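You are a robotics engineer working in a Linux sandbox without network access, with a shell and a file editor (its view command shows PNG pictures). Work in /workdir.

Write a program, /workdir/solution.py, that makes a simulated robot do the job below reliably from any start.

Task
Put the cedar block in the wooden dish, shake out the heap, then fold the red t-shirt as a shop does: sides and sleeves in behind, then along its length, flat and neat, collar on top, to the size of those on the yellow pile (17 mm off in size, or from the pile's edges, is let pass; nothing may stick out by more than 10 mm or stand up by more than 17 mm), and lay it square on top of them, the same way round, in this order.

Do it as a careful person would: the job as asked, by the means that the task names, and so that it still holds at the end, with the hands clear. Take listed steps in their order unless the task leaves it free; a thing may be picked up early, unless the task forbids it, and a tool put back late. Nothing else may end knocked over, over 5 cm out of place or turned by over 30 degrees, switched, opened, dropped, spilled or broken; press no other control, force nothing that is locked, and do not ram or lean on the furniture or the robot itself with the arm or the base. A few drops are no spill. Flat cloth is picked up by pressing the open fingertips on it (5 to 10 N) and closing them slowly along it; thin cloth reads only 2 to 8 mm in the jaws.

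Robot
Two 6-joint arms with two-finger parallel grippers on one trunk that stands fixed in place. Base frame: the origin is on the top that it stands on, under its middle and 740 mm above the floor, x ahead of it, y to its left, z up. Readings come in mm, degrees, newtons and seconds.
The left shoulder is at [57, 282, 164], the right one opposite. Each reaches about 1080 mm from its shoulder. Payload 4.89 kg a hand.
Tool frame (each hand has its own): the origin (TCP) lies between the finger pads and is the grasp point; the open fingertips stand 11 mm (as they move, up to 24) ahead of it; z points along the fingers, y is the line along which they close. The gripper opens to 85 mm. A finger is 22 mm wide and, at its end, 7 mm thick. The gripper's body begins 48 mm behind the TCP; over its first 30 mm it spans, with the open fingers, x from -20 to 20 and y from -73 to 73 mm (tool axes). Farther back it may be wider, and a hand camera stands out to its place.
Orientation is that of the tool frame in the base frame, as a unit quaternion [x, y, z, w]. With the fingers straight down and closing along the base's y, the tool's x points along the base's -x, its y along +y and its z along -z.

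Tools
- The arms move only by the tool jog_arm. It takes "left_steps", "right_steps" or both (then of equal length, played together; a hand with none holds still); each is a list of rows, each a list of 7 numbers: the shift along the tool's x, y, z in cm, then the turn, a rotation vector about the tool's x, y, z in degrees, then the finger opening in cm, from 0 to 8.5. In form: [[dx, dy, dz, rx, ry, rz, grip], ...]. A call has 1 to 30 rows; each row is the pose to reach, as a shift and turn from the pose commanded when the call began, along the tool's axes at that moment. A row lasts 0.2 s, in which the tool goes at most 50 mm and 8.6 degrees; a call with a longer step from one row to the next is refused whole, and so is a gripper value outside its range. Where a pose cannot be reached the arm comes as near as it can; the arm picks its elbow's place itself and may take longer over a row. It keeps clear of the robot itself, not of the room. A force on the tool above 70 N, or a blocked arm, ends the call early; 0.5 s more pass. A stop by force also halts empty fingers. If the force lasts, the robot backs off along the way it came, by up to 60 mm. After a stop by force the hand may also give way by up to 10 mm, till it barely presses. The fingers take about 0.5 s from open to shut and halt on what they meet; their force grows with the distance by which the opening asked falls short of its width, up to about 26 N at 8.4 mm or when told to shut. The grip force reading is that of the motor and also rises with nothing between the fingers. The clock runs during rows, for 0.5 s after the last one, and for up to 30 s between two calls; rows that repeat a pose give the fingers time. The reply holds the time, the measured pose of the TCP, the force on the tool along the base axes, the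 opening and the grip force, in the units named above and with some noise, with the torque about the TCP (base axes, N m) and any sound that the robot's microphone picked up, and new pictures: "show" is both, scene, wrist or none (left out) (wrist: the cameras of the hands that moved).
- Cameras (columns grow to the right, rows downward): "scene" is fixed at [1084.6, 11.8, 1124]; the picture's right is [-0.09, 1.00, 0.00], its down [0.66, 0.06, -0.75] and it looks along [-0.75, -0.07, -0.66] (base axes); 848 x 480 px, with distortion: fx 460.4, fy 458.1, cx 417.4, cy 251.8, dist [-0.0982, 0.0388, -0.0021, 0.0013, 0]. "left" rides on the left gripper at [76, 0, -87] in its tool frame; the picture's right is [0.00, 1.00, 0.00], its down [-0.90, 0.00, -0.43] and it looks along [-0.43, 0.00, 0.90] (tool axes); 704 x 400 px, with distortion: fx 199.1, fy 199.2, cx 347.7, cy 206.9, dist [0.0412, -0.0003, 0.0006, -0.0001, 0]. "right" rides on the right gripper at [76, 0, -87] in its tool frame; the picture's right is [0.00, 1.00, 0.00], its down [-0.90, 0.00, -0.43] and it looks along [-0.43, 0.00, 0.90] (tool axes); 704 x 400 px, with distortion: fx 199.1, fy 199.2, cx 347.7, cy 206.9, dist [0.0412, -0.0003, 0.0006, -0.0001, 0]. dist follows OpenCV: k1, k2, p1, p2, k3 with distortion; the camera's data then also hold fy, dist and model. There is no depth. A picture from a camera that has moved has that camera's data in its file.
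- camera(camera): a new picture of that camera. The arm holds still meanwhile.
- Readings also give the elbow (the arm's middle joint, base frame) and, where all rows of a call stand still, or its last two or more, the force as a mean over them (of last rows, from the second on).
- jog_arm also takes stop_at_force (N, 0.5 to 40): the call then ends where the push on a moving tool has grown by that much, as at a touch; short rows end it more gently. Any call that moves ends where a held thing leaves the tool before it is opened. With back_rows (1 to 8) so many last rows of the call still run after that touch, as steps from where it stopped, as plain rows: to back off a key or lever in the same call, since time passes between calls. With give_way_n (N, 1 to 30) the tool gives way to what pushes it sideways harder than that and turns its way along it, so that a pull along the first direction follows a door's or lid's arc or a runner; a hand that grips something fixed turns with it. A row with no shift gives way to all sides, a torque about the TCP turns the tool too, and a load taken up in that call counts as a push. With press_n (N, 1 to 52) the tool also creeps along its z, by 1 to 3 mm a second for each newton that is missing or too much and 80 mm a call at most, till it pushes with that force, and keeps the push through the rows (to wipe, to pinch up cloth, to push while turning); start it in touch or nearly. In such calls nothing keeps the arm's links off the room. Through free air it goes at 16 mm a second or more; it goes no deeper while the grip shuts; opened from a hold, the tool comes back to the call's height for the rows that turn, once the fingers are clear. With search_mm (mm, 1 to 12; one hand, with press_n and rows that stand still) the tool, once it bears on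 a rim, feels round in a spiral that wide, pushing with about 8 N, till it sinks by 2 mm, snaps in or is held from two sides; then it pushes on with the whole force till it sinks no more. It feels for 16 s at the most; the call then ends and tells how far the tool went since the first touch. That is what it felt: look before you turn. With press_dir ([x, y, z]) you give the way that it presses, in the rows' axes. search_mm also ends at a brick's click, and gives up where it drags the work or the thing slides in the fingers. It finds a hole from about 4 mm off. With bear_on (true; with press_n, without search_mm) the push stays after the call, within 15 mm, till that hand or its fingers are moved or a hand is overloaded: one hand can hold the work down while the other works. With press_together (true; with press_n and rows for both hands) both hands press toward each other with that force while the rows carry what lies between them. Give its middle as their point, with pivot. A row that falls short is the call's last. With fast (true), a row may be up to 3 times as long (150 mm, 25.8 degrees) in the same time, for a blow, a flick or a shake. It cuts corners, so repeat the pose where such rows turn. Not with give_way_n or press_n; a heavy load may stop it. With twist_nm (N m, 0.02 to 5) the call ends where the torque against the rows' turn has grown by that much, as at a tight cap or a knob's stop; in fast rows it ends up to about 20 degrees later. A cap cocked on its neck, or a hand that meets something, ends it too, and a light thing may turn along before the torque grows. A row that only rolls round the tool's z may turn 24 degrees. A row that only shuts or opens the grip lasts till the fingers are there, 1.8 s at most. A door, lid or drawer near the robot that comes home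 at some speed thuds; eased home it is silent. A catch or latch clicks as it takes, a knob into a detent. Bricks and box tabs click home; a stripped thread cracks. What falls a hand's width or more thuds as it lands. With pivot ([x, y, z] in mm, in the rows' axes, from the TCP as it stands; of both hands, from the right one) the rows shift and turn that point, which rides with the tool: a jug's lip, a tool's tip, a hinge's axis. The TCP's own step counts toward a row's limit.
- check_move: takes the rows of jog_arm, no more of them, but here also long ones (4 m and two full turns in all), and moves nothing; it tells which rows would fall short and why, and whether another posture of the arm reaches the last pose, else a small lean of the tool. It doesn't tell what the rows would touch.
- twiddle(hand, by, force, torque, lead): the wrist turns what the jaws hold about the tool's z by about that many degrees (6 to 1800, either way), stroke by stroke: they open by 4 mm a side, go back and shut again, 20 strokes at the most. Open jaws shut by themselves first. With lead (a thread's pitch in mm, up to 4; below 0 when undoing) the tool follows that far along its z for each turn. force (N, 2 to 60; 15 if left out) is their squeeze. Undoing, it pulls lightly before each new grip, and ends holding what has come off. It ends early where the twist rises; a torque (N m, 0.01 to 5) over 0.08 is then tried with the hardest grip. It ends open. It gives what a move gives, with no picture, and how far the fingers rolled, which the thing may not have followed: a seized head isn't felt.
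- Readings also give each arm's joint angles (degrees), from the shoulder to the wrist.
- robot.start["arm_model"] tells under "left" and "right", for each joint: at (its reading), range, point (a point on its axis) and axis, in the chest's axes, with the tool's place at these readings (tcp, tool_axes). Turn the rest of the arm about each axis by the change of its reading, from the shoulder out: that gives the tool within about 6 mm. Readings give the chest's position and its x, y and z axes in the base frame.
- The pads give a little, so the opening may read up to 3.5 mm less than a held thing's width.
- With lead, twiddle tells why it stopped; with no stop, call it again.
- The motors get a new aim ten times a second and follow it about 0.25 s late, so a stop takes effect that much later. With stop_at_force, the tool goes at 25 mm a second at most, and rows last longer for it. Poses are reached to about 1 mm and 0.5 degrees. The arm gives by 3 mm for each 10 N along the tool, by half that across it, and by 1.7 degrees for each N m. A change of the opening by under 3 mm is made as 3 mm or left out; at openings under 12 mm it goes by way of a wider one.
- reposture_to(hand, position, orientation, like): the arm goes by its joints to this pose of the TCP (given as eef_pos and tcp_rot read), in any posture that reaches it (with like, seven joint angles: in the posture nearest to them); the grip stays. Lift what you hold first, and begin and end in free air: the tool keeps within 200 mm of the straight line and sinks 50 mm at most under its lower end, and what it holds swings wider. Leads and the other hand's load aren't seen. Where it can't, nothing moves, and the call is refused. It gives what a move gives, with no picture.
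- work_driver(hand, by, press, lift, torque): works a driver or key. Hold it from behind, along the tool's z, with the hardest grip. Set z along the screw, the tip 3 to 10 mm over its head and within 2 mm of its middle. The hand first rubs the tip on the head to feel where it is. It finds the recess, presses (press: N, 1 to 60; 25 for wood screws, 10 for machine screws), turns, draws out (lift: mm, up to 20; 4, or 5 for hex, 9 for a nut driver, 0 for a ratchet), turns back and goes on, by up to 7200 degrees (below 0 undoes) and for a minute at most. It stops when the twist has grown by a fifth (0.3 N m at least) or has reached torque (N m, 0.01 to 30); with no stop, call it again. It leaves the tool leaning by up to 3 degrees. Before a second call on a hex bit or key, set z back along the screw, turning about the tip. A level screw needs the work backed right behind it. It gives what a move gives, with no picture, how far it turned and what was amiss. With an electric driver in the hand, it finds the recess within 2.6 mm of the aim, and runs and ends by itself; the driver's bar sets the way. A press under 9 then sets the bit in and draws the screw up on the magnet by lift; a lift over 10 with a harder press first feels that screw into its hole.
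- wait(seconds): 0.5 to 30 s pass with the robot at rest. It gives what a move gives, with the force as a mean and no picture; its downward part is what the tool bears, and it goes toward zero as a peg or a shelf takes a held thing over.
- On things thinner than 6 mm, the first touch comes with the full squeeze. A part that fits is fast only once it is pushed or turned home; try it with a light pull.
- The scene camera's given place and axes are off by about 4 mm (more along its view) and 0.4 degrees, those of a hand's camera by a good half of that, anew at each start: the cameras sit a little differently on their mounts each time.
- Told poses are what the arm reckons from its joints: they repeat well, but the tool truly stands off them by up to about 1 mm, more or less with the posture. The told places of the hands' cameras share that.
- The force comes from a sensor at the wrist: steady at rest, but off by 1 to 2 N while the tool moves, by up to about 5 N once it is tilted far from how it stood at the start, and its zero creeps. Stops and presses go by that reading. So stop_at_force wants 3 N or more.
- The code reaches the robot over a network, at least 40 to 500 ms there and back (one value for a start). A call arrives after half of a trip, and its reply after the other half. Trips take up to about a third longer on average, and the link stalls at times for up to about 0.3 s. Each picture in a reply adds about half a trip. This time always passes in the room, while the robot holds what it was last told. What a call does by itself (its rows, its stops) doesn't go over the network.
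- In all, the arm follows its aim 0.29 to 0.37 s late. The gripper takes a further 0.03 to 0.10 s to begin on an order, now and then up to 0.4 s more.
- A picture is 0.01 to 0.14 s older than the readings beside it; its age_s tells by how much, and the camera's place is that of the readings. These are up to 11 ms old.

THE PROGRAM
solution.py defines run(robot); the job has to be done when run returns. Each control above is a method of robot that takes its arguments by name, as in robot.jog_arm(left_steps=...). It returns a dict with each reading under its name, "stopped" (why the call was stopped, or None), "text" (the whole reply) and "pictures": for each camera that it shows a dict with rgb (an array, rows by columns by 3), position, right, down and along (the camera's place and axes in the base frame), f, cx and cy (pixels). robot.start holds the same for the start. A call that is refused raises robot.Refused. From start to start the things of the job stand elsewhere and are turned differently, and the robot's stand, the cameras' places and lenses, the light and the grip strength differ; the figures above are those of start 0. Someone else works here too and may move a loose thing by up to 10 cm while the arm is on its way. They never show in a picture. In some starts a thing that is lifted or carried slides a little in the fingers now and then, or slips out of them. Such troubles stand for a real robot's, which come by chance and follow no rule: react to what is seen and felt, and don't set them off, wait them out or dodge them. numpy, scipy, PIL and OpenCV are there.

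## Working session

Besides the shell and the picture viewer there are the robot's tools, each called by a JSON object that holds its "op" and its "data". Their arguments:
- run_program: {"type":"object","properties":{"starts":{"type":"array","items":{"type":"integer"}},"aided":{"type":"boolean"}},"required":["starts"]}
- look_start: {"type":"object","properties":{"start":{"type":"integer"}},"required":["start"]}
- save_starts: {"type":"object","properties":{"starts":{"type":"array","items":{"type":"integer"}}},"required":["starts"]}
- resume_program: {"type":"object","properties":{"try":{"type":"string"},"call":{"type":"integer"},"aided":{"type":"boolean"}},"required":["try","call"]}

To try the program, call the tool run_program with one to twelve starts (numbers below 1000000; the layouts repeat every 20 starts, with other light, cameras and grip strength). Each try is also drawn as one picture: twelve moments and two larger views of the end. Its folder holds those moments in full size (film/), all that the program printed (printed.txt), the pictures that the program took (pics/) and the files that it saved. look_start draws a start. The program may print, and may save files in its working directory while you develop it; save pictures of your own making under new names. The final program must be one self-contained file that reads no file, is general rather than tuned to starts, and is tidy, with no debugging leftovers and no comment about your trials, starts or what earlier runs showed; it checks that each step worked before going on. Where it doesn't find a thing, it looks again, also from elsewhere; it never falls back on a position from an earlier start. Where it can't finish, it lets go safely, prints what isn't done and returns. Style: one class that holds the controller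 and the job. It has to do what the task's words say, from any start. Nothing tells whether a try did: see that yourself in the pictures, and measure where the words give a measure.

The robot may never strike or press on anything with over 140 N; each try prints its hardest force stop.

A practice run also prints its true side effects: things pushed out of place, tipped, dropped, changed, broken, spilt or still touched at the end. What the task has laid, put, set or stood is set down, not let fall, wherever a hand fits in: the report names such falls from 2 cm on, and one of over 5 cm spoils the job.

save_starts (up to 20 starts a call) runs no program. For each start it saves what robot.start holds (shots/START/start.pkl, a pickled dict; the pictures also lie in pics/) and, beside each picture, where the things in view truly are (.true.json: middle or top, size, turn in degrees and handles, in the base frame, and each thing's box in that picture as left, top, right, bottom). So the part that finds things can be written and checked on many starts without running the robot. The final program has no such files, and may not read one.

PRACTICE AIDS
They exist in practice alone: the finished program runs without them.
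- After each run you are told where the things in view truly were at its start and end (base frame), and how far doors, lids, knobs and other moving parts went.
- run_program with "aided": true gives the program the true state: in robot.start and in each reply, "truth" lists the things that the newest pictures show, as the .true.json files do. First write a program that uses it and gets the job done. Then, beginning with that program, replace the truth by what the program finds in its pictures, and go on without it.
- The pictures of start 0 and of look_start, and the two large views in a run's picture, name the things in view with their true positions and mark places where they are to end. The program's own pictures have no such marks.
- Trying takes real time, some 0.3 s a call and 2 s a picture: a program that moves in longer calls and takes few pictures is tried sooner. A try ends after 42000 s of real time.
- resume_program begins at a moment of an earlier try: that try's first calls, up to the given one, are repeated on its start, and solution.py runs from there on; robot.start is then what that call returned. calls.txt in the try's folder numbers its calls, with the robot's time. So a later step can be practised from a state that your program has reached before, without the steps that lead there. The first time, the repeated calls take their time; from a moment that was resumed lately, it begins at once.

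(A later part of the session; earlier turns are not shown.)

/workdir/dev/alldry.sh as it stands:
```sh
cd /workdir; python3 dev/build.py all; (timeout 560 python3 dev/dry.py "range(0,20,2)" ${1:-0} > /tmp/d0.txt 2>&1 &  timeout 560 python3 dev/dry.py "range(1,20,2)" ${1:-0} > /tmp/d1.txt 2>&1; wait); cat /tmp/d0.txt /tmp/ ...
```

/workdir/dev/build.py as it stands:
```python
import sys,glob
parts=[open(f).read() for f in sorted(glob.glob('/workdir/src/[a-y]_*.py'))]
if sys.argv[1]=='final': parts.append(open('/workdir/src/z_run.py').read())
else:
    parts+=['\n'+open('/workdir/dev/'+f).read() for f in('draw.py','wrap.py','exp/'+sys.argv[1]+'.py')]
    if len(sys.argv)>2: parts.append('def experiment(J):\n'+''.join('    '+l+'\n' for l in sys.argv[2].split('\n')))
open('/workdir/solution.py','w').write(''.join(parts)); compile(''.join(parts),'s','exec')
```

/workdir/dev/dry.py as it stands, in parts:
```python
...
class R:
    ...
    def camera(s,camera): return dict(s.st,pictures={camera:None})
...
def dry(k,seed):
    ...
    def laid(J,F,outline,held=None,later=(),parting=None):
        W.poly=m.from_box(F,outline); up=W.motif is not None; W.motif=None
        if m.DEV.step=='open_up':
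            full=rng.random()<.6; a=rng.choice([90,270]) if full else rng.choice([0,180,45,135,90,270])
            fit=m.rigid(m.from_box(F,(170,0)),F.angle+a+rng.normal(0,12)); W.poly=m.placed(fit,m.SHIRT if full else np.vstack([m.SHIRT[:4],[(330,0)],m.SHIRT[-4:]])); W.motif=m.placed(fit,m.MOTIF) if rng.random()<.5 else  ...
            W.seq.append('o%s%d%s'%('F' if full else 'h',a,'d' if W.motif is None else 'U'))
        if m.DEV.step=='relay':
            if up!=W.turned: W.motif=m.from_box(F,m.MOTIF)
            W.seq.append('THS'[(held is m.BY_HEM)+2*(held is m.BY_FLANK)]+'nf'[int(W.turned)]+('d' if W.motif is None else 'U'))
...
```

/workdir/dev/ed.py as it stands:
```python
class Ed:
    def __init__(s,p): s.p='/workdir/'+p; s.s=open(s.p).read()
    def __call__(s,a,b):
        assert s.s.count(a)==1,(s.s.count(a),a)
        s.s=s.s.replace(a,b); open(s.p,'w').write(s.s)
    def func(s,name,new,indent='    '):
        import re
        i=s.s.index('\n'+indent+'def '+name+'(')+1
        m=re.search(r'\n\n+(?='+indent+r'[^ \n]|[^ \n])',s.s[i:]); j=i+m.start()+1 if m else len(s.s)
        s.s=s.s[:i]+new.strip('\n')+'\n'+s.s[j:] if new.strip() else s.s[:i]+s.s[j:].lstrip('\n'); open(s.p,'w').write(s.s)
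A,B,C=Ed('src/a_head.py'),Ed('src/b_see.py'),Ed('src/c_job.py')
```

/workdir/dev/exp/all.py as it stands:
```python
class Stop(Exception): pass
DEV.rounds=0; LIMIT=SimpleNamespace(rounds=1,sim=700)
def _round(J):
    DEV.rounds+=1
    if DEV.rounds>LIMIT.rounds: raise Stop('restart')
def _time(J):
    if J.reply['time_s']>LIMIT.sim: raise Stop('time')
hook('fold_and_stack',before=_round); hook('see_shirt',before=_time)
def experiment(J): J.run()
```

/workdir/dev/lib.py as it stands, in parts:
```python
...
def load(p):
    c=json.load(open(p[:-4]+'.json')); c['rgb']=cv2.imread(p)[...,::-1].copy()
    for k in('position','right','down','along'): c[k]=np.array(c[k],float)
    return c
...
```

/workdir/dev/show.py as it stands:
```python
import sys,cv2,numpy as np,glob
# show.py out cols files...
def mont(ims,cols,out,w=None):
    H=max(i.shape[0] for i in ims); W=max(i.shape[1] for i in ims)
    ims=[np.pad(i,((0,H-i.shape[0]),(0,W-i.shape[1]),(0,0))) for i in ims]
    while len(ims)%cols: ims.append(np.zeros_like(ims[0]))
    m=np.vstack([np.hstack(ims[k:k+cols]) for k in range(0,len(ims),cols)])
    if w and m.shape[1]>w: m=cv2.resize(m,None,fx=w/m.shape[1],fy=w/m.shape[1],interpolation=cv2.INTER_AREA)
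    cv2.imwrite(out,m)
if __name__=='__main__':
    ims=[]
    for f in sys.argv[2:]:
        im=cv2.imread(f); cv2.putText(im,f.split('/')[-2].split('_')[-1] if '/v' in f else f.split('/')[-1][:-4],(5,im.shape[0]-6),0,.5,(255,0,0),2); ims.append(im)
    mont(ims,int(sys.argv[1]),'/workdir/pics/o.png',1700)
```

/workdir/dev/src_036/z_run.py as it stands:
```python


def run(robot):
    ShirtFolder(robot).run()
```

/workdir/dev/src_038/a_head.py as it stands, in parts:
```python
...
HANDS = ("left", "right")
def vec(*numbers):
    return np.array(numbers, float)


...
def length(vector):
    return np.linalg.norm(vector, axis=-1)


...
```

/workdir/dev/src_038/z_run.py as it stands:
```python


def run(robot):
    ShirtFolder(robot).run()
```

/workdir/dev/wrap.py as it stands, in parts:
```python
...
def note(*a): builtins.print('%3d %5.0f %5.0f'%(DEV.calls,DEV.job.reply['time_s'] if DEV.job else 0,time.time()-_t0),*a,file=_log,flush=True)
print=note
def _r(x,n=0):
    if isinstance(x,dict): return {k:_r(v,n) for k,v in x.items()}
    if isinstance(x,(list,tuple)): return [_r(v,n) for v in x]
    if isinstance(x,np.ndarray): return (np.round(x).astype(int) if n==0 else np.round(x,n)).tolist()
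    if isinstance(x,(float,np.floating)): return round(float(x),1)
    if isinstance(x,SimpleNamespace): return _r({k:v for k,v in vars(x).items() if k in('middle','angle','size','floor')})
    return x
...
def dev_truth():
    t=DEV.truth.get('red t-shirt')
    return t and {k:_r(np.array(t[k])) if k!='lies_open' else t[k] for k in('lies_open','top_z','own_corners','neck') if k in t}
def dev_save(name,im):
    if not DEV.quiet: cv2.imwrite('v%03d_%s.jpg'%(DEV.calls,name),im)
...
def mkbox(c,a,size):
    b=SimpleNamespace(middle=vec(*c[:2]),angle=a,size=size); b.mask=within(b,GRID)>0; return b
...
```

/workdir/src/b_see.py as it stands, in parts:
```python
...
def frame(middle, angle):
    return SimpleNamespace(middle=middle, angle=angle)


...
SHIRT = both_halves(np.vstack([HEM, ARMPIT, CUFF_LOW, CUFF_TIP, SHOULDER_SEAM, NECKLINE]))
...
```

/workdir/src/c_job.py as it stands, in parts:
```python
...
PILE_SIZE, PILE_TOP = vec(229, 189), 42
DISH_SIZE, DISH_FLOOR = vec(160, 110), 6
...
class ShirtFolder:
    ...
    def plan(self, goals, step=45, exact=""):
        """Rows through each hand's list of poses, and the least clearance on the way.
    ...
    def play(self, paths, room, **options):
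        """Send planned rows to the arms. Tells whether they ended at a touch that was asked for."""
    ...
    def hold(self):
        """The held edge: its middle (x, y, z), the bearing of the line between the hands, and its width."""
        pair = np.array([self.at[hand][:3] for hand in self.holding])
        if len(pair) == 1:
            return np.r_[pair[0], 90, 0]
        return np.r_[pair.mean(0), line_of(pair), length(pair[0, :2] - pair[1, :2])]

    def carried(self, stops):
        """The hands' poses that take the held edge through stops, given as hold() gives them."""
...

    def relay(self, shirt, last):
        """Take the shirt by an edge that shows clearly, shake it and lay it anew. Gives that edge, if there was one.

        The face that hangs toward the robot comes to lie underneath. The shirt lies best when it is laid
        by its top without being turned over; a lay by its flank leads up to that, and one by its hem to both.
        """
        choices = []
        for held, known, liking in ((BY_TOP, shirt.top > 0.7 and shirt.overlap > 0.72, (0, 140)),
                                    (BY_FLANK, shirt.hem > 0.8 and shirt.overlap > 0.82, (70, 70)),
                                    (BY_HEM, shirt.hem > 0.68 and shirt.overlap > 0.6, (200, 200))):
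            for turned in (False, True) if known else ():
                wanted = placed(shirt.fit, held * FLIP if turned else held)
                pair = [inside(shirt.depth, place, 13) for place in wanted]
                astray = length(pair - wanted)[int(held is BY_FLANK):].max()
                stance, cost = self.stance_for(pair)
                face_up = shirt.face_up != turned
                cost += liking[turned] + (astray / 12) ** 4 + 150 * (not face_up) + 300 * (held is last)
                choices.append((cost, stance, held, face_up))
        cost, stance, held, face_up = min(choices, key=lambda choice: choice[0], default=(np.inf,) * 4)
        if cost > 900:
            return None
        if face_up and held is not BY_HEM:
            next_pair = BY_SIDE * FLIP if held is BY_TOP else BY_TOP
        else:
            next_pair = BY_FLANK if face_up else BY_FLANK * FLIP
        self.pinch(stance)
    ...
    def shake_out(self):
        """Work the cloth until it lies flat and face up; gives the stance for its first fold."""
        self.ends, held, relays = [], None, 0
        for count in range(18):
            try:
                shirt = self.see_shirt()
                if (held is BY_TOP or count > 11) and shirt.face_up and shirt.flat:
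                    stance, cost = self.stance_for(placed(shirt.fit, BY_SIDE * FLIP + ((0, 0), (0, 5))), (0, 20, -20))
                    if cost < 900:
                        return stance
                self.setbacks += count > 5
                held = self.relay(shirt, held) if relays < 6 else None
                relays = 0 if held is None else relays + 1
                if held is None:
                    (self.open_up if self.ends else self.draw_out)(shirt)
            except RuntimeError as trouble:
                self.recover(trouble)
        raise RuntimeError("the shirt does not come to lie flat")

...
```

```bash
cd /workdir; cat > /tmp/e.py <<'E'
exec(open('/workdir/dev/ed.py').read())
C('def relay(self, shirt, last):','def relay(self, shirt):')
C('self.relay(shirt, held) if','self.relay(shirt) if')
C('''                cost += liking[turned] + (astray / 12) ** 4 + 150 * (not face_up) + 300 * (held is last)
''','''                again = sum(length(pair - end).min() < 70 for end in self.ends) == 2
                cost += liking[turned] + (astray / 12) ** 4 + 150 * (not face_up) + 300 * again
''')
p='/workdir/dev/dry.py'; s=open(p).read()
s=s.replace("full=rng.random()<.6;","kind=rng.choice(list('Fht')); full=kind=='F';").replace("else np.vstack([m.SHIRT[:4],[(330,0)],m.SHIRT[-4:]])","else np.vstack([m.SHIRT[:2],[(330,0)],m.SHIRT[-2:]]) if kind=='h' else np.vstack([[(-20,0),(120,90)],m.SHIRT[1:-1],[(120,-90)]])").replace("'F' if full else 'h',a","kind,a")
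open(p,'w').write(s)
E
python3 /tmp/e.py; for s in 1 2 3; do sh dev/alldry.sh $s | sed 's/\[ seco.*stac\]//'; done
```

```text
0 ok 225 5	    [ot270U TnU]  [[153 -62 90] [282 -132 102]] [] [ done]
2 ok 274 6	    [oh0d oF90U TnU]  [[153 -62 90] [294 -143 96]] [] [ done]
4 ok 285 7	    [ot270U Tfd SfU TnU]  [[200 -213 114] [294 -155 96]] [] [ done]
6 ok 314 7	    [oh270U Hfd SfU TnU]  [[83 -85 72] [189 -213 108]] [] [ done]
8 ok 273 6	    [oF270U SnU TnU]  [[141 -50 84] [282 -155 102]] [] [ done]
10 ok 288 7	    [oh270d HfU SnU TnU]  [[83 9 96] [177 -97 108]] [] [ done]
12 ok 252 7	    [oF90d SfU TnU]  [[153 -62 90] [282 -143 102]] [] [ done]
14 ok 222 5	    [oF270U TnU]  [[118 -62 90] [224 -120 108]] [] [ done]
16 ok 254 6	    [oF90d SfU TnU]  [[153 -62 90] [270 -96 102]] [] [ done]
18 ok 286 7	    [oh270U HnU SnU TnU]  [[153 -62 90] [282 -132 102]] [] [ done]
1 ok 234 5	    [oF270d TfU]  [[212 -237 114] [223 -260 120]] [] [ done]
3 ok 289 7	    [oh180U Hfd SfU TnU]  [[153 -62 90] [281 -132 102]] [] [ done]
5 ok 254 6	    [oF270U SnU TnU]  [[153 -62 90] [294 -143 96]] [] [ done]
7 ok 234 5	    [oF270d TfU]  [[153 -62 84] [247 -248 120]] [] [ done]
9 ok 282 7	    [oh135d HfU SnU TnU]  [[153 -62 90] [281 -132 102]] [] [ done]
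11 ok 316 8	    [oh0d oh135U Hfd SfU TnU]  [[153 -62 90] [281 -132 102]] [] [ done]
13 ok 236 5	    [oF90U TnU]  [[106 -62 72] [235 -249 120]] [] [ done]
15 ok 264 8	    [oh90d Hnd TfU]  [[95 -85 78] [212 -237 120]] [-9.4] [ setback: the arms have no room for a move  done]
17 ok 271 6	    [oF270d SfU TnU]  [[153 -62 90] [270 -97 102]] [] [ done]
19 ok 304 7	    [oh270d HfU SnU TnU]  [[95 -62 72] [189 -272 120]] [] [ done]
0 ok 223 5	    [oF270U TnU]  [[153 -50 90] [282 -132 102]] [] [ done]
2 ok 251 6	    [oF90d SfU TnU]  [[153 -62 90] [294 -143 96]] [] [ done]
4 ok 295 7	    [ot135d oh180U HnU TnU]  [[200 -213 114] [294 -155 96]] [-5.9] [ done]
6 ok 309 7	    [oh270d HfU SnU TnU]  [[83 -85 72] [189 -213 108]] [] [ done]
8 ok 239 5	    [ot270U TnU]  [[176 -73 84] [282 -155 102]] [] [ done]
10 ok 224 5	    [oF270U TnU]  [[83 9 96] [177 -97 108]] [] [ done]
12 ok 222 5	    [oF270U TnU]  [[153 -62 90] [282 -143 102]] [] [ done]
14 ok 224 5	    [oF90U TnU]  [[118 -62 90] [224 -120 108]] [] [ done]
16 ok 284 7	    [ot270U Tfd SfU TnU]  [[153 -62 90] [270 -96 102]] [] [ done]
18 ok 288 6	    [oh270d HfU SnU TnU]  [[153 -62 90] [282 -132 102]] [] [ done]
1 ok 235 5	    [oF270U TnU]  [[212 -237 114] [223 -260 120]] [] [ done]
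3 ok 261 7	    [oF270U SnU TnU]  [[153 -62 90] [281 -132 102]] [] [ done]
5 ok 251 6	    [oh270d ot180U TnU]  [[153 -62 90] [294 -143 96]] [] [ done]
7 ok 263 5	    [oF90d SfU TnU]  [[153 -62 84] [247 -248 120]] [] [ done]
9 ok 284 7	    [ot180d Tnd SfU TnU]  [[153 -62 90] [281 -132 102]] [] [ done]
11 ok 224 5	    [oF90U TnU]  [[153 -62 90] [281 -132 102]] [] [ done]
13 ok 236 5	    [oF270U TnU]  [[106 -62 72] [235 -249 120]] [] [ done]
15 ok 233 5	    [ot270d TfU]  [[95 -85 78] [212 -237 120]] [] [ done]
17 ok 225 5	    [ot270d TfU]  [[153 -62 90] [270 -97 102]] [] [ done]
19 ok 237 5	    [oF270d TfU]  [[95 -62 72] [189 -272 120]] [] [ done]
0 ok 223 5	    [oF270U TnU]  [[153 -62 90] [282 -132 102]] [] [ done]
2 ok 223 5	    [ot90d TfU]  [[153 -62 90] [294 -143 96]] [] [ done]
4 ok 221 6	    [ot135U TnU]  [[153 -61 90] [294 -155 96]] [-0.7] [ done]
6 ok 295 8	    [ot0U Tfd SfU TnU]  [[83 -85 72] [189 -213 108]] [] [ done]
8 ok 301 7	    [oh90d HfU SnU TnU]  [[141 -50 84] [282 -155 102]] [] [ done]
10 ok 226 6	    [oF270d TfU]  [[83 9 96] [177 -97 108]] [] [ done]
12 ok 222 6	    [oF270d TfU]  [[153 -62 90] [282 -143 102]] [] [ done]
14 ok 287 7	    [oh270d HfU SnU TnU]  [[118 -62 90] [224 -120 108]] [] [ done]
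16 ok 223 5	    [oF270d TfU]  [[153 -62 90] [270 -96 102]] [] [ done]
18 ok 272 6	    [oF270d SfU TnU]  [[153 -62 90] [282 -132 102]] [-0.6] [ done]
1 ok 235 5	    [oF90U TnU]  [[212 -237 114] [223 -260 120]] [] [ done]
3 ok 286 7	    [oh180d HfU SnU TnU]  [[153 -62 90] [281 -132 102]] [] [ done]
5 ok 257 6	    [oF270U SnU TnU]  [[153 -62 90] [294 -143 96]] [] [ done]
7 ok 296 8	    [ot135d Tnd SfU TnU]  [[153 -62 84] [247 -248 120]] [-1.2] [ done]
9 ok 257 6	    [oh180d SfU TnU]  [[153 -62 90] [281 -132 102]] [] [ done]
11 ok 301 8	    [oh0d Hnd SfU TnU]  [[153 -62 90] [281 -132 102]] [] [ done]
13 ok 235 5	    [oF270d TfU]  [[118 -50 72] [235 -249 120]] [] [ done]
15 ok 306 10	    [oh90U Hfd SfU TnU]  [[95 -85 78] [212 -237 120]] [-5.6] [ done]
17 ok 225 5	    [oF270d TfU]  [[153 -62 90] [270 -97 102]] [] [ done]
19 ok 331 8	    [ot180U oh180U Hfd SfU TnU]  [[95 -62 72] [189 -272 120]] [] [ done]
```

```bash
cd /workdir; cat dev/exp/lab.py dev/exp/dbg.py; cat runs/038_start116/printed.txt; python3 - <<'E'
import json,glob
f=sorted(glob.glob('/workdir/shots/16/pics/*scene*.true.json')+glob.glob('/workdir/shots/16/*scene*.true.json'))[0]
for t in json.load(open(f))['things'] if isinstance(json.load(open(f)),dict) else json.load(open(f)): print(t)
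E
```

```text
STATES={'8:70':((381,-99),101.5,(450,224),150,(479,-528),179),'0:70':((372,-74),103.3,(471,262),170,(442,-495),175),'1:92':((416,-176),90.6,(417,155),185,(473,-518),161)}
def setup(J,key,work=None,edge=624.):
    w,a,p,pa,d,da=STATES[key]; J.edge=edge; J.pile=mkbox(p,float(pa),PILE_SIZE); J.dish=mkbox(d,da,DISH_SIZE); J.work=frame(vec(*w),a) if work is None else frame(vec(*work[:2]),work[2]); DEV.step='fold'
def ft(J): return ' '.join('%s o=%.1f z%.1f F%s'%(h[0],J.opening(h),J.measured(h)[2],_r(np.array(J.reply[h+'_ft_force']),1)) for h in HANDS)
PROBE=set()
def probe(J,name):
    if DEV.step in PROBE:
        dev_save('p'+name,np.vstack([np.asarray(J.picture(h)['rgb'])[150:400,190:510,::-1] for h in HANDS])); note('  ',name,ft(J))
def fold_over(J,feet,targets,bite,land,tilt=0,over=(0,0),sweep=(34,34),rise=(0,0),high=28,op=20,step=30,n=15,arc=.375,p=0):
    way=unit((targets-feet).sum(0)); places,choices=feet-way*bite/2,[]
    for order in([0,1],[1,0]):
        twist=wrap(2*(bearing(way)+90-line_of(places[order])))/2
        stance,cost=J.stance_for(places[order],(twist,),bite+4,floor=0)
        cost+=best_stances(targets[order][None],8,J.edge,(twist,),(0,22,-22,44,-44))[1][0]; choices.append((cost,stance,order))
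    _,stance,order=min(choices,key=lambda c:c[0])
    for g in stance.values(): g[4:6]-=way*tilt; g[2]-=.3*tilt
    J.pinch(stance,way); probe(J,'pinch'); arcs={}
    for h,k in zip(HANDS,order):
        s=J.at[h]; chord=targets[k]-s[:2]+way*over[k]
        arcs[h]=[pose(s[:2]+chord*(1-np.cos(np.pi*f))/2-way*over[k]*max(f-.7,0)/.3,max(arc*length(chord),high)*(np.sin(np.pi*f) if not p else 1-abs(np.cos(np.pi*f))**p)+land[k]*f**.5,s[3],0,s[4:6]*(1-f)) for f in[*np.linspace(0,1,n)[1:],1]]
    note('arc leans',{h:_r(q[::2,4:6]) for h,q in J.plan(arcs,step)[0].items() if abs(q[:,4:6]).max()>6})
    if 'top' in PROBE:
        J.move({h:a[:9] for h,a in arcs.items()},30); probe(J,'top'); J.move({h:a[9:] for h,a in arcs.items()},30)
    else: J.move(arcs,step,**({'fast':True} if step>50 else {}))
    J.check_grip(); probe(J,'land'); note('release',ft(J),[_r(J.at[h][:6]) for h in HANDS])
    rows={h:[changed(J.at[h],0,way*4,op),changed(J.at[h],0,way*8,op)]+[changed(J.at[h],rise[k]*f,way*(8+f*(sweep[k]-8)),op) for f in(.33,.66,1)]+[changed(J.at[h],50,way*(sweep[k]+10),op)] for h,k in zip(HANDS,order)}
    if DEV.step in PROBE:
        for n,a,b in(('open',0,2),('swept',2,5),('up',5,6)): J.move({h:r[a:b] for h,r in rows.items()},30); probe(J,n)
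    else: J.move(rows,30)
    J.holding=()
def second_side(J,work,W=(176,186),hembite=29,up=0,**k):
    DEV.step='side'; points=in_box(work,work.outline); fold=work.size[1]/2
    hem=np.median([span(work,0,fold-v)[0] for v in range(30,210,15)]); side=np.median([span(work,1,hem+u)[0] for u in range(15,65,8)])
    cuff=points[(points@vec(.1,-1)).argmax()]; feet=np.array([(hem+16,side+hembite),cuff+(0,32)])
    targets=feet*FLIP+2*np.outer(fold-vec(*W),(0,1))+((0,0),(up,0)); J.work=frame(from_box(work,(0,fold-91)),work.angle); note('side feet',_r(feet),_r(targets),W,hembite,k)
    fold_over(J,from_box(work,feet),from_box(work,targets),28,**k)
def collar_down(J,work,half=70,bite=27,L=228,**k):
    DEV.step='collar'; low,high=(np.median([span(work,1,u).mean() for u in st]) for st in((-190,-175,-150),(130,150,170)))
    fold=work.size[0]/2-L; feet=np.array([(span(work,0,high+v)[1]-bite,high+v) for v in(half,-half)])
    targets=feet*-FLIP+(2*fold,low-high); J.work=frame(from_box(work,(fold-L/2-15,0)),work.angle); note('collar feet',_r(feet),_r(targets),k)
    fold_over(J,from_box(work,feet),from_box(work,targets),bite+1,**k)
def stereo(J):
    for d in((-45,-50),(-45,50),(25,50),(25,-50)): J.look('left',J.pile.middle+d,175)
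def pat(J,pts,z=56,op=60):
    g=frame(J.pile.middle,J.pile.angle+180)
    for p in pts:
        s=pose(from_box(g,p),z,wrap(g.angle),op); J.travel({'left':changed(s,40)}); J.move({'left':[s,s,s,changed(s,40)]},20); note('pat',ft(J))
def stereo(J):
    for d in((-75,-50),(-75,50),(-10,50),(-10,-50)): J.look('left',J.pile.middle+d,175)
def pat(J,pts,z=54,op=24):
    g=frame(J.pile.middle,J.pile.angle+180); S=[pose(from_box(g,p),z,wrap(g.angle),op) for p in pts]
    J.travel({'left':changed(S[0],32)}); J.move({'left':[changed(s,r) for s in S for r in(32,8,0,0,32)]},40); note('pat',ft(J))
exec(open('/workdir/dev/exp/all.py').read())
hook('stance_for',after=lambda J,r,pair,*a,**k:note('   stance',_r(np.array(pair)),_r(r[1]),J.footing(np.array(pair))[1]))
FAIL Stop('restart') 297 3293
{'name': 'cedar block', 'centre': [436.0, 291.0, 51.0], 'size': [65.0, 35.0, 18.0], 'yaw': 103.0, 'tilt': 0, 'foot_top_z': [42.0, 60.0], 'box': [558, 368, 584, 384]}
{'name': 'wooden dish', 'top': [460.0, -565.0, 5.0], 'size': [100.0, 150.0], 'yaw': 79.0}
{'name': 'red t-shirt', 'centre': [154.0, 205.0, 30.0], 'corners': [[49.0, 241.0, 2.0], [182.0, 108.0, 7.0], [257.0, 182.0, 11.0], [168.0, 319.0, 3.0]], 'top_z': 105.0, 'own_corners': [[222.0, 200.0, 2.0], [163.0, 202.0, 1.0], [130.0, 306.0, 1.0], [200.0, 125.0, 1.0]], 'lies_open': 0.21, 'neck': [54.0, 225.0, 2.0], 'box': [502, 281, 563, 333]}
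{'name': 'folded child t-shirt', 'centre': [418.0, 292.0, 31.0], 'size': [189.0, 229.0, 21.0], 'yaw': 89.0, 'tilt': 0, 'foot_top_z': [21.0, 42.0], 'box': [535, 342, 605, 411]}
{'name': 'folded child t-shirt', 'centre': [421.0, 295.0, 10.0], 'size': [189.0, 229.0, 21.0], 'yaw': 88.0, 'tilt': 0, 'foot_top_z': [0.0, 21.0], 'box': [535, 351, 603, 415]}
```

```bash
cd /workdir; cat > dev/exp/st.py <<'E'
ROUTE=[[349,-76,45,191],[338,-12,85,184],[287,283,105,153],[340,355,105,128],[371,345,105,105],[400,300,95,89],[464,292,80,90],[490,291,63,90],[504,291,53,90]]
def setup(J):
    J.edge=624.; J.pile=mkbox((418,290),180.,PILE_SIZE); J.dish=mkbox((460,-565),169,DISH_SIZE); J.holding=HANDS; J.work=frame(vec(418,290),0.); DEV.step='x'
    for h in HANDS: J.at[h][6]=0
def yel(): return [(_r(np.array(DEV.truth[k]['centre'])),DEV.truth[k]['yaw'],DEV.truth[k]['tilt']) for k in DEV.truth if k.startswith('folded')]
def snap(J,name):
    im=np.asarray(J.robot.camera(camera='scene')['pictures']['scene']['rgb'])
    dev_save(name,cv2.resize(im[270:430,450:670,::-1],None,fx=2,fy=2,interpolation=cv2.INTER_CUBIC)); note(name,_r(J.hold()),[_r(np.array(J.reply[h+'_ft_force']),1) for h in HANDS],yel(),dev_truth())
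def pieces(J,route,first,n,step=20):
    paths,room=J.plan(J.carried([np.r_[s,136] for s in route]),step); N=len(paths['left']); cuts=[0]+list(range(N-first,N,n))+[N]
    for a,b in zip(cuts,cuts[1:]): J.play({h:p[a:b] for h,p in paths.items()},room); snap(J,'r%d'%b)
E
python3 dev/build.py st "setup(J); snap(J,'a'); pieces(J,ROUTE,26,2); J.release(OFF_FOLD,(1,0)); snap(J,'rel'); J.see_work()"
```

```text
(no output)
```

{"op": "resume_program", "data": {"try": "038_start116", "call": 85, "aided": true}}

```text
start 116: the program ran to its end; ended at 294 s after 31 calls; force stops 0; side effects: none; picture: runs/039_start116/film.png
truly, at the start (base frame, mm): cedar block middle [436.0, 291.0, 51.0], turned 103.0 degrees; wooden dish top [460.0, -565.0, 5.0], turned 79.0 degrees; red t-shirt middle [154.0, 205.0, 30.0], its own corners (two of the hem, then the upper outer ends) [[222.0, 200.0, 2.0], [163.0, 202.0, 1.0], [130.0, 306.0, 1.0], [200.0, 125.0, 1.0]], the middle of its top edge [54.0, 225.0, 2.0], 21% lying open; folded child t-shirt middle [418.0, 292.0, 31.0], turned 89.0 degrees; folded child t-shirt middle [421.0, 295.0, 10.0], turned 88.0 degrees
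truly, at the end (base frame, mm): cedar block middle [458.0, -566.0, 14.0], turned 170.0 degrees; wooden dish top [460.0, -565.0, 5.0], turned 79.0 degrees; red t-shirt middle [413.0, 287.0, 52.0], its own corners (two of the hem, then the upper outer ends) [[322.0, 238.0, 42.0], [316.0, 315.0, 35.0], [392.0, 227.0, 64.0], [362.0, 255.0, 46.0]], the middle of its top edge [317.0, 301.0, 36.0], 27% lying open; folded child t-shirt middle [449.0, 288.0, 31.0], turned 90.0 degrees; folded child t-shirt middle [423.0, 295.0, 10.0], turned 88.0 degrees
solution.py:885: RuntimeWarning: Mean of empty slice.
  return np.r_[pair.mean(0), line_of(pair), length(pair[0, :2] - pair[1, :2])]
  ret = ret.dtype.type(ret / rcount)
FAIL IndexError('too many indices for array: array is 1-dimensional, but 2 were indexed') 294 2554
```

```bash
cd /workdir; d=runs/$(ls runs | tail -1); cut -c1-330 $d/log.txt | sed "s/'lies_open': [0-9.]*, //;s/, /,/g"; python3 dev/show.py 4 $d/v*.jpg
```

```text
  1   262  1871 a [358,-120,6,196,138] [[-0.7,5.2,14.4],[-1.7,4.0,16.0]] [([418,292,31],89.0,0),([421,295,10],88.0,0)] {'top_z': 37,'own_corners': [[440,-261,9],[374,-290,9],[447,-200,21],[415,-226,5]],'neck': [388,-291,6]}
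  3   270  2025 r29 [293,250,103,156,135] [[0.7,-1.1,0.1],[0.2,-0.6,0.4]] [([418,292,31],89.0,0),([421,295,10],88.0,0)] {'top_z': 113,'own_corners': [[282,108,9],[214,128,9],[318,152,27],[287,152,5]],'neck': [217,120,7]}
  5   271  2063 r31 [287,283,105,153,136] [[0.9,-1.4,0.5],[0.4,-0.6,0.1]] [([418,292,31],89.0,0),([421,295,10],88.0,0)] {'top_z': 115,'own_corners': [[263,141,9],[197,169,9],[301,181,32],[273,184,5]],'neck': [199,160,7]}
  7   273  2100 r33 [305,307,105,145,135] [[0.3,-1.1,0.3],[-0.1,-0.6,0.3]] [([418,292,31],89.0,0),([421,295,10],88.0,0)] {'top_z': 113,'own_corners': [[259,165,9],[198,203,9],[300,198,40],[274,205,6]],'neck': [199,194,7]}
  9   274  2135 r35 [314,319,105,141,136] [[0.3,-1.0,-0.1],[-0.3,-0.3,0.1]] [([418,292,31],89.0,0),([421,295,10],88.0,0)] {'top_z': 112,'own_corners': [[259,179,9],[201,221,9],[299,209,44],[276,218,6]],'neck': [200,212,7]}
 11   276  2175 r37 [322,331,105,136,135] [[0.4,-0.5,-0.2],[0.2,-0.6,-0.1]] [([418,292,31],89.0,0),([421,295,10],88.0,0)] {'top_z': 113,'own_corners': [[258,194,9],[204,241,9],[297,223,48],[278,232,8]],'neck': [203,232,7]}
 13   278  2210 r39 [331,343,105,132,135] [[-0.1,-0.6,-0.5],[-0.2,-0.9,0.0]] [([419,292,31],89.0,0),([421,295,10],88.0,0)] {'top_z': 113,'own_corners': [[258,210,9],[208,260,9],[296,236,52],[281,246,9]],'neck': [206,251,7]}
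 15   280  2246 r41 [348,352,105,122,135] [[0.1,-0.3,-0.5],[0.0,0.0,0.1]] [([419,292,31],89.0,0),([421,295,10],88.0,0)] {'top_z': 113,'own_corners': [[256,230,9],[214,288,9],[296,250,54],[284,262,11]],'neck': [210,280,6]}
 17   281  2282 r43 [363,348,105,111,135] [[-0.1,0.0,-0.2],[-0.4,0.2,-0.4]] [([419,292,31],89.0,0),([421,295,10],88.0,0)] {'top_z': 112,'own_corners': [[252,242,9],[220,307,9],[293,253,53],[285,269,11]],'neck': [215,300,6]}
 19   283  2315 r45 [378,334,102,101,135] [[0.2,-0.1,0.0],[0.0,0.8,0.0]] [([419,292,31],89.0,0),([421,295,10],88.0,0)] {'top_z': 110,'own_corners': [[250,252,8],[228,322,8],[292,252,52],[286,274,12]],'neck': [221,315,5]}
 21   284  2351 r47 [393,311,98,93,135] [[0.4,-0.1,-0.1],[0.2,0.2,0.1]] [([419,292,31],89.0,0),([421,295,10],88.0,0)] {'top_z': 104,'own_corners': [[250,252,9],[236,325,7],[293,243,52],[288,270,15]],'neck': [228,317,3]}
 23   286  2388 r49 [416,298,91,89,136] [[-0.2,0.1,0.0],[-0.7,0.1,0.3]] [([421,291,31],89.0,0),([421,295,10],88.0,0)] {'top_z': 98,'own_corners': [[261,250,10],[256,322,7],[307,234,58],[298,264,25]],'neck': [249,312,2]}
 25   288  2428 r51 [448,294,84,90,136] [[0.1,0.3,0.1],[-0.3,-0.1,0.0]] [([446,288,31],90.0,0),([421,295,10],88.0,0)] {'top_z': 90,'own_corners': [[285,243,14],[283,317,7],[339,229,61],[321,258,34]],'neck': [279,304,5]}
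 27   290  2469 r53 [477,292,72,90,136] [[-0.1,-0.3,0.2],[-0.1,-0.3,0.4]] [([446,288,31],90.0,0),([421,295,10],88.0,0)] {'top_z': 78,'own_corners': [[305,240,32],[301,314,26],[367,226,65],[343,254,47]],'neck': [299,299,24]}
 29   291  2510 r55 [504,291,53,90,136] [[-5.8,0.2,11.9],[-3.6,0.2,8.0]] [([448,288,31],90.0,0),([422,295,10],88.0,0)] {'top_z': 73,'own_corners': [[321,237,43],[315,315,36],[392,227,63],[361,255,46]],'neck': [316,301,38]}
 29   291  2510 release l[504,359,53,-91,0,0] o=3.2 F[-6,0,12] r[504,223,53,89,0,0] o=6.8 F[-4,0,8]
 31   294  2554 Traceback (most recent call last):
  File "solution.py",line 1403,in run
    try: experiment(J); builtins.print('ok',round(J.reply['time_s']),round(time.time()-_t0))
         ~~~~~~~~~~^^^
  File "solution.py",line 1424,in experiment
    setup(J); snap(J,'a'); pieces(J,ROUTE,26,2); J.release(OFF_FOLD,(1,0)); snap(J,'rel'); J.see_work()
                                                                            ~~~~^^^^^^^^^
  File "solution.py",line 1419,in snap
    dev_save(name,cv2.resize(im[270:430,450:670,::-1],None,fx=2,fy=2,interpolation=cv2.INTER_CUBIC)); note(name,_r(J.hold()),[_r(np.array(J.reply[h+'_ft_force']),1) for h in HANDS],yel(),dev_truth())
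                                                                                                                   ~~~~~~^^
  File "solution.py",line 885,in hold
    return np.r_[pair.mean(0),line_of(pair),length(pair[0,:2] - pair[1,:2])]
                               ~~~~~~~^^^^^^
  File "solution.py",line 199,in line_of
    return wrap(bearing(pair[...,0,:2] - pair[...,1,:2]) - 90) + 90
                        ~~~~^^^^^^^^^^^^
IndexError: too many indices for array: array is 1-dimensional,but 2 were indexed
```

View /workdir/pics/o.png

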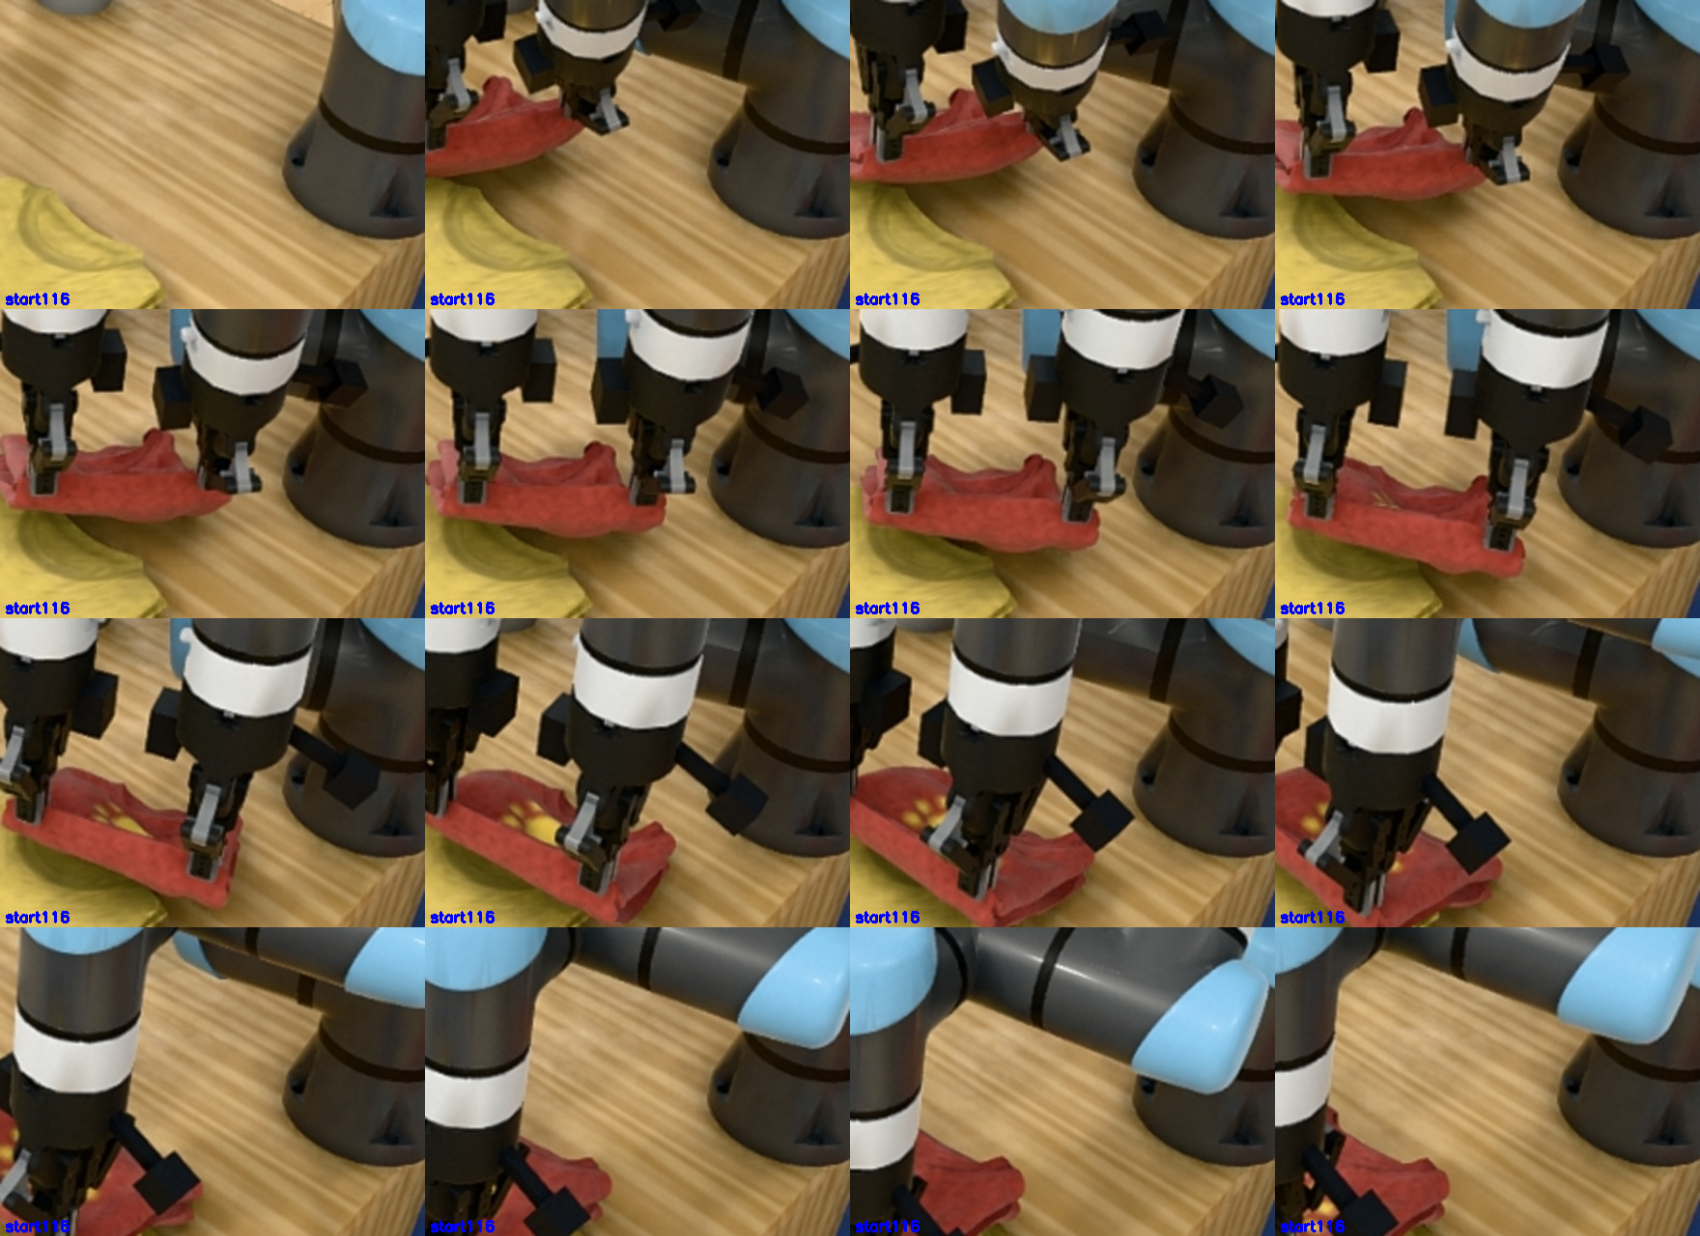

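```bash
cd /workdir; sed -i 's/note(name,_r(J.hold()),/note(name,_r(J.hold()) if J.holding else 0,/; s/im\[270:430,450:670/im[290:450,480:700/' dev/exp/st.py; cat > dev/res.sh <<'E'
cd /workdir; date; d=runs/$(ls runs | tail -1); cut -c1-420 $d/log.txt | sed "s/'lies_open': [0-9.]*, //;s/, /,/g;s/'own_corners': //"; python3 dev/show.py 4 $d/v*.jpg
E
python3 dev/build.py st "setup(J); J.carry([np.r_[s,136] for s in ROUTE[:5]+[[400,300,115,89],[432,295,122,90],[468,292,102,90],[494,291,72,90],[508,291,53,90]]],20); J.release(OFF_FOLD,(1,0)); J.see_work(); snap(J,'end')"
```

```text
(no output)
```

{"op": "resume_program", "data": {"try": "038_start116", "call": 85, "aided": true}}

```text
start 116: the program ran to its end; ended at 282 s after 6 calls; force stops 0; side effects: none; picture: runs/040_start116/film.png
truly, at the start (base frame, mm): cedar block middle [436.0, 291.0, 51.0], turned 103.0 degrees; wooden dish top [460.0, -565.0, 5.0], turned 79.0 degrees; red t-shirt middle [154.0, 205.0, 30.0], its own corners (two of the hem, then the upper outer ends) [[222.0, 200.0, 2.0], [163.0, 202.0, 1.0], [130.0, 306.0, 1.0], [200.0, 125.0, 1.0]], the middle of its top edge [54.0, 225.0, 2.0], 21% lying open; folded child t-shirt middle [418.0, 292.0, 31.0], turned 89.0 degrees; folded child t-shirt middle [421.0, 295.0, 10.0], turned 88.0 degrees
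truly, at the end (base frame, mm): cedar block middle [458.0, -566.0, 14.0], turned 170.0 degrees; wooden dish top [460.0, -565.0, 5.0], turned 79.0 degrees; red t-shirt middle [416.0, 286.0, 53.0], its own corners (two of the hem, then the upper outer ends) [[323.0, 233.0, 52.0], [317.0, 315.0, 51.0], [394.0, 227.0, 63.0], [364.0, 253.0, 46.0]], the middle of its top edge [312.0, 299.0, 50.0], 28% lying open; folded child t-shirt middle [422.0, 291.0, 31.0], turned 89.0 degrees; folded child t-shirt middle [422.0, 295.0, 10.0], turned 88.0 degrees; wooden dish middle [460.0, -565.0, 12.0], turned 79.0 degrees
ok 282 387
```

```bash
sh /workdir/dev/res.sh
```

```text
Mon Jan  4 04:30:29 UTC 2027
  2   276   349 release l[508,359,53,-91,0,0] o=3.2 F[-4,0,11] r[508,223,53,89,0,0] o=6.5 F[-3,0,8]
  5   282   386 work packet UP {'middle': [411,285],'angle': 1.2,'size': [216,192]} R [-96,-97,-97,-97,-98,-96,-93,-91] L [96,98,99,97,96,96,95,95] ONPILE [-16,2,-2,10] off [-7,-5] turn 1.2 {'top_z': 74,[[323,233,52],[317,315,51],[394,227,63],[364,253,46]],'neck': [312,299,50]}
  6   282   387 end 0 [[-0.3,-0.4,-0.2],[0.4,0.1,0.3]] [([422,291,31],89.0,0),([422,295,10],88.0,0)] {'top_z': 74,[[323,233,52],[317,315,51],[394,227,63],[364,253,46]],'neck': [312,299,50]}
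```

View /workdir/pics/o.png

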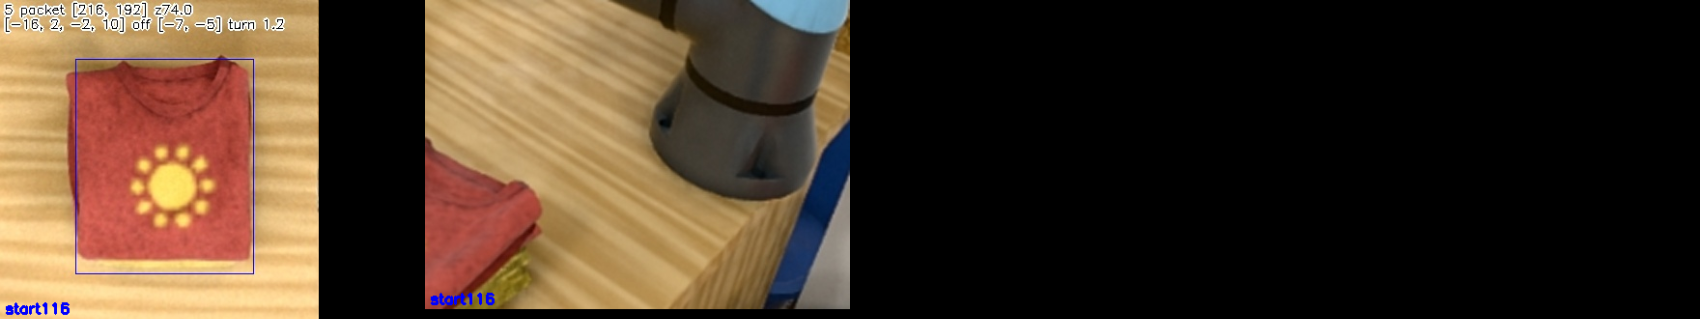

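```bash
cd /workdir; python3 dev/build.py st "setup(J); J.carry([np.r_[s,136] for s in ROUTE[:5]+[[400,300,118,89],[436,295,138,90],[474,292,112,90],[503,291,74,90],[511,291,62,90],[510,291,54,90]]],20); J.release(OFF_FOLD,(1,0)); w=J.see_work(); J.pat(w); J.see_work(); snap(J,'end')"
```

```text
(no output)
```

{"op": "resume_program", "data": {"try": "038_start116", "call": 85, "aided": true}}

```text
start 116: the program ran to its end; ended at 300 s after 12 calls; force stops 0; side effects: none; picture: runs/041_start116/film.png
truly, at the start (base frame, mm): cedar block middle [436.0, 291.0, 51.0], turned 103.0 degrees; wooden dish top [460.0, -565.0, 5.0], turned 79.0 degrees; red t-shirt middle [154.0, 205.0, 30.0], its own corners (two of the hem, then the upper outer ends) [[222.0, 200.0, 2.0], [163.0, 202.0, 1.0], [130.0, 306.0, 1.0], [200.0, 125.0, 1.0]], the middle of its top edge [54.0, 225.0, 2.0], 21% lying open; folded child t-shirt middle [418.0, 292.0, 31.0], turned 89.0 degrees; folded child t-shirt middle [421.0, 295.0, 10.0], turned 88.0 degrees
truly, at the end (base frame, mm): cedar block middle [458.0, -566.0, 14.0], turned 170.0 degrees; wooden dish top [460.0, -565.0, 5.0], turned 79.0 degrees; red t-shirt middle [421.0, 286.0, 52.0], its own corners (two of the hem, then the upper outer ends) [[329.0, 234.0, 52.0], [323.0, 316.0, 51.0], [397.0, 227.0, 62.0], [371.0, 252.0, 46.0]], the middle of its top edge [315.0, 299.0, 48.0], 28% lying open; folded child t-shirt middle [420.0, 292.0, 31.0], turned 89.0 degrees; folded child t-shirt middle [421.0, 295.0, 10.0], turned 88.0 degrees; wooden dish middle [460.0, -565.0, 12.0], turned 79.0 degrees
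ok 299 470
```

```bash
sh /workdir/dev/res.sh; grep -h ONPILE /workdir/runs/038_*/log.txt | sed 's/.*size.: \(\[[0-9, ]*\]\).*ONPILE/\1/;s/{.*//'
```

```text
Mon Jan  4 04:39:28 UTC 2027
  3   277   331 release l[510,359,54,-91,0,0] o=2.9 F[0,-1,9] r[510,223,54,89,0,0] o=6.5 F[-1,0,8]
  6   283   369 work packet UP {'middle': [415,286],'angle': 1.1,'size': [218,192]} R [-96,-96,-97,-97,-97,-96,-92,-91] L [96,98,98,95,95,94,96,95] ONPILE [-10,-2,-2,6] off [-3,-4] turn 1.1 {'top_z': 74,[[329,235,52],[324,316,51],[397,227,63],[371,252,46]],'neck': [316,300,48]}
 11   299   469 work packet UP {'middle': [415,285],'angle': 1.1,'size': [219,192]} R [-97,-95,-97,-98,-98,-95,-91,-90] L [96,99,97,96,96,95,95,97] ONPILE [-10,-4,-2,8] off [-3,-5] turn 1.1 {'top_z': 72,[[329,234,52],[323,316,51],[397,227,62],[371,252,46]],'neck': [315,299,48]}
 12   299   470 end 0 [[0.1,-0.1,-0.1],[0.1,0.1,0.4]] [([420,292,31],89.0,0),([421,295,10],88.0,0)] {'top_z': 72,[[329,234,52],[323,316,51],[397,227,62],[371,252,46]],'neck': [315,299,48]}
[231, 198] [1, -2, 11, 4] off [1, 5] turn 0.0 
[232, 200] [1, 0, 11, 4] off [1, 4] turn 0.3 
[229, 184] [2, -2, -1, 2] off [-1, -1] turn -3.7 
[229, 185] [2, -2, 0, 2] off [-1, -1] turn -3.9 
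[228, 185] [-3, 3, 5, -2] off [-6, 2] turn -5.6 
[228, 184] [-1, 3, 5, -1] off [-5, 2] turn -5.3 
[224, 185] [-2, 0, 11, -7] off [-2, 5] turn -2.1 
[224, 185] [-2, 0, 11, -7] off [-2, 5] turn -2.0 
[209, 191] [-18, -2, -2, 8] off [-6, -5] turn 2.4 
[209, 191] [-18, -4, -4, 8] off [-4, -6] turn 2.4 
[220, 177] [-11, 2, -2, -7] off [-8, 2] turn -2.0 
[221, 178] [-12, 4, -2, -7] off [-8, 1] turn -2.1 
[223, 181] [-1, -6, 1, -5] off [-1, 3] turn -3.0 
[224, 181] [-1, -4, 2, -5] off [-2, 3] turn -3.3 
[225, 193] [-6, 0, 2, 6] off [-4, -3] turn -1.5 
[226, 194] [-6, 1, 3, 6] off [-5, -3] turn -1.3 
```

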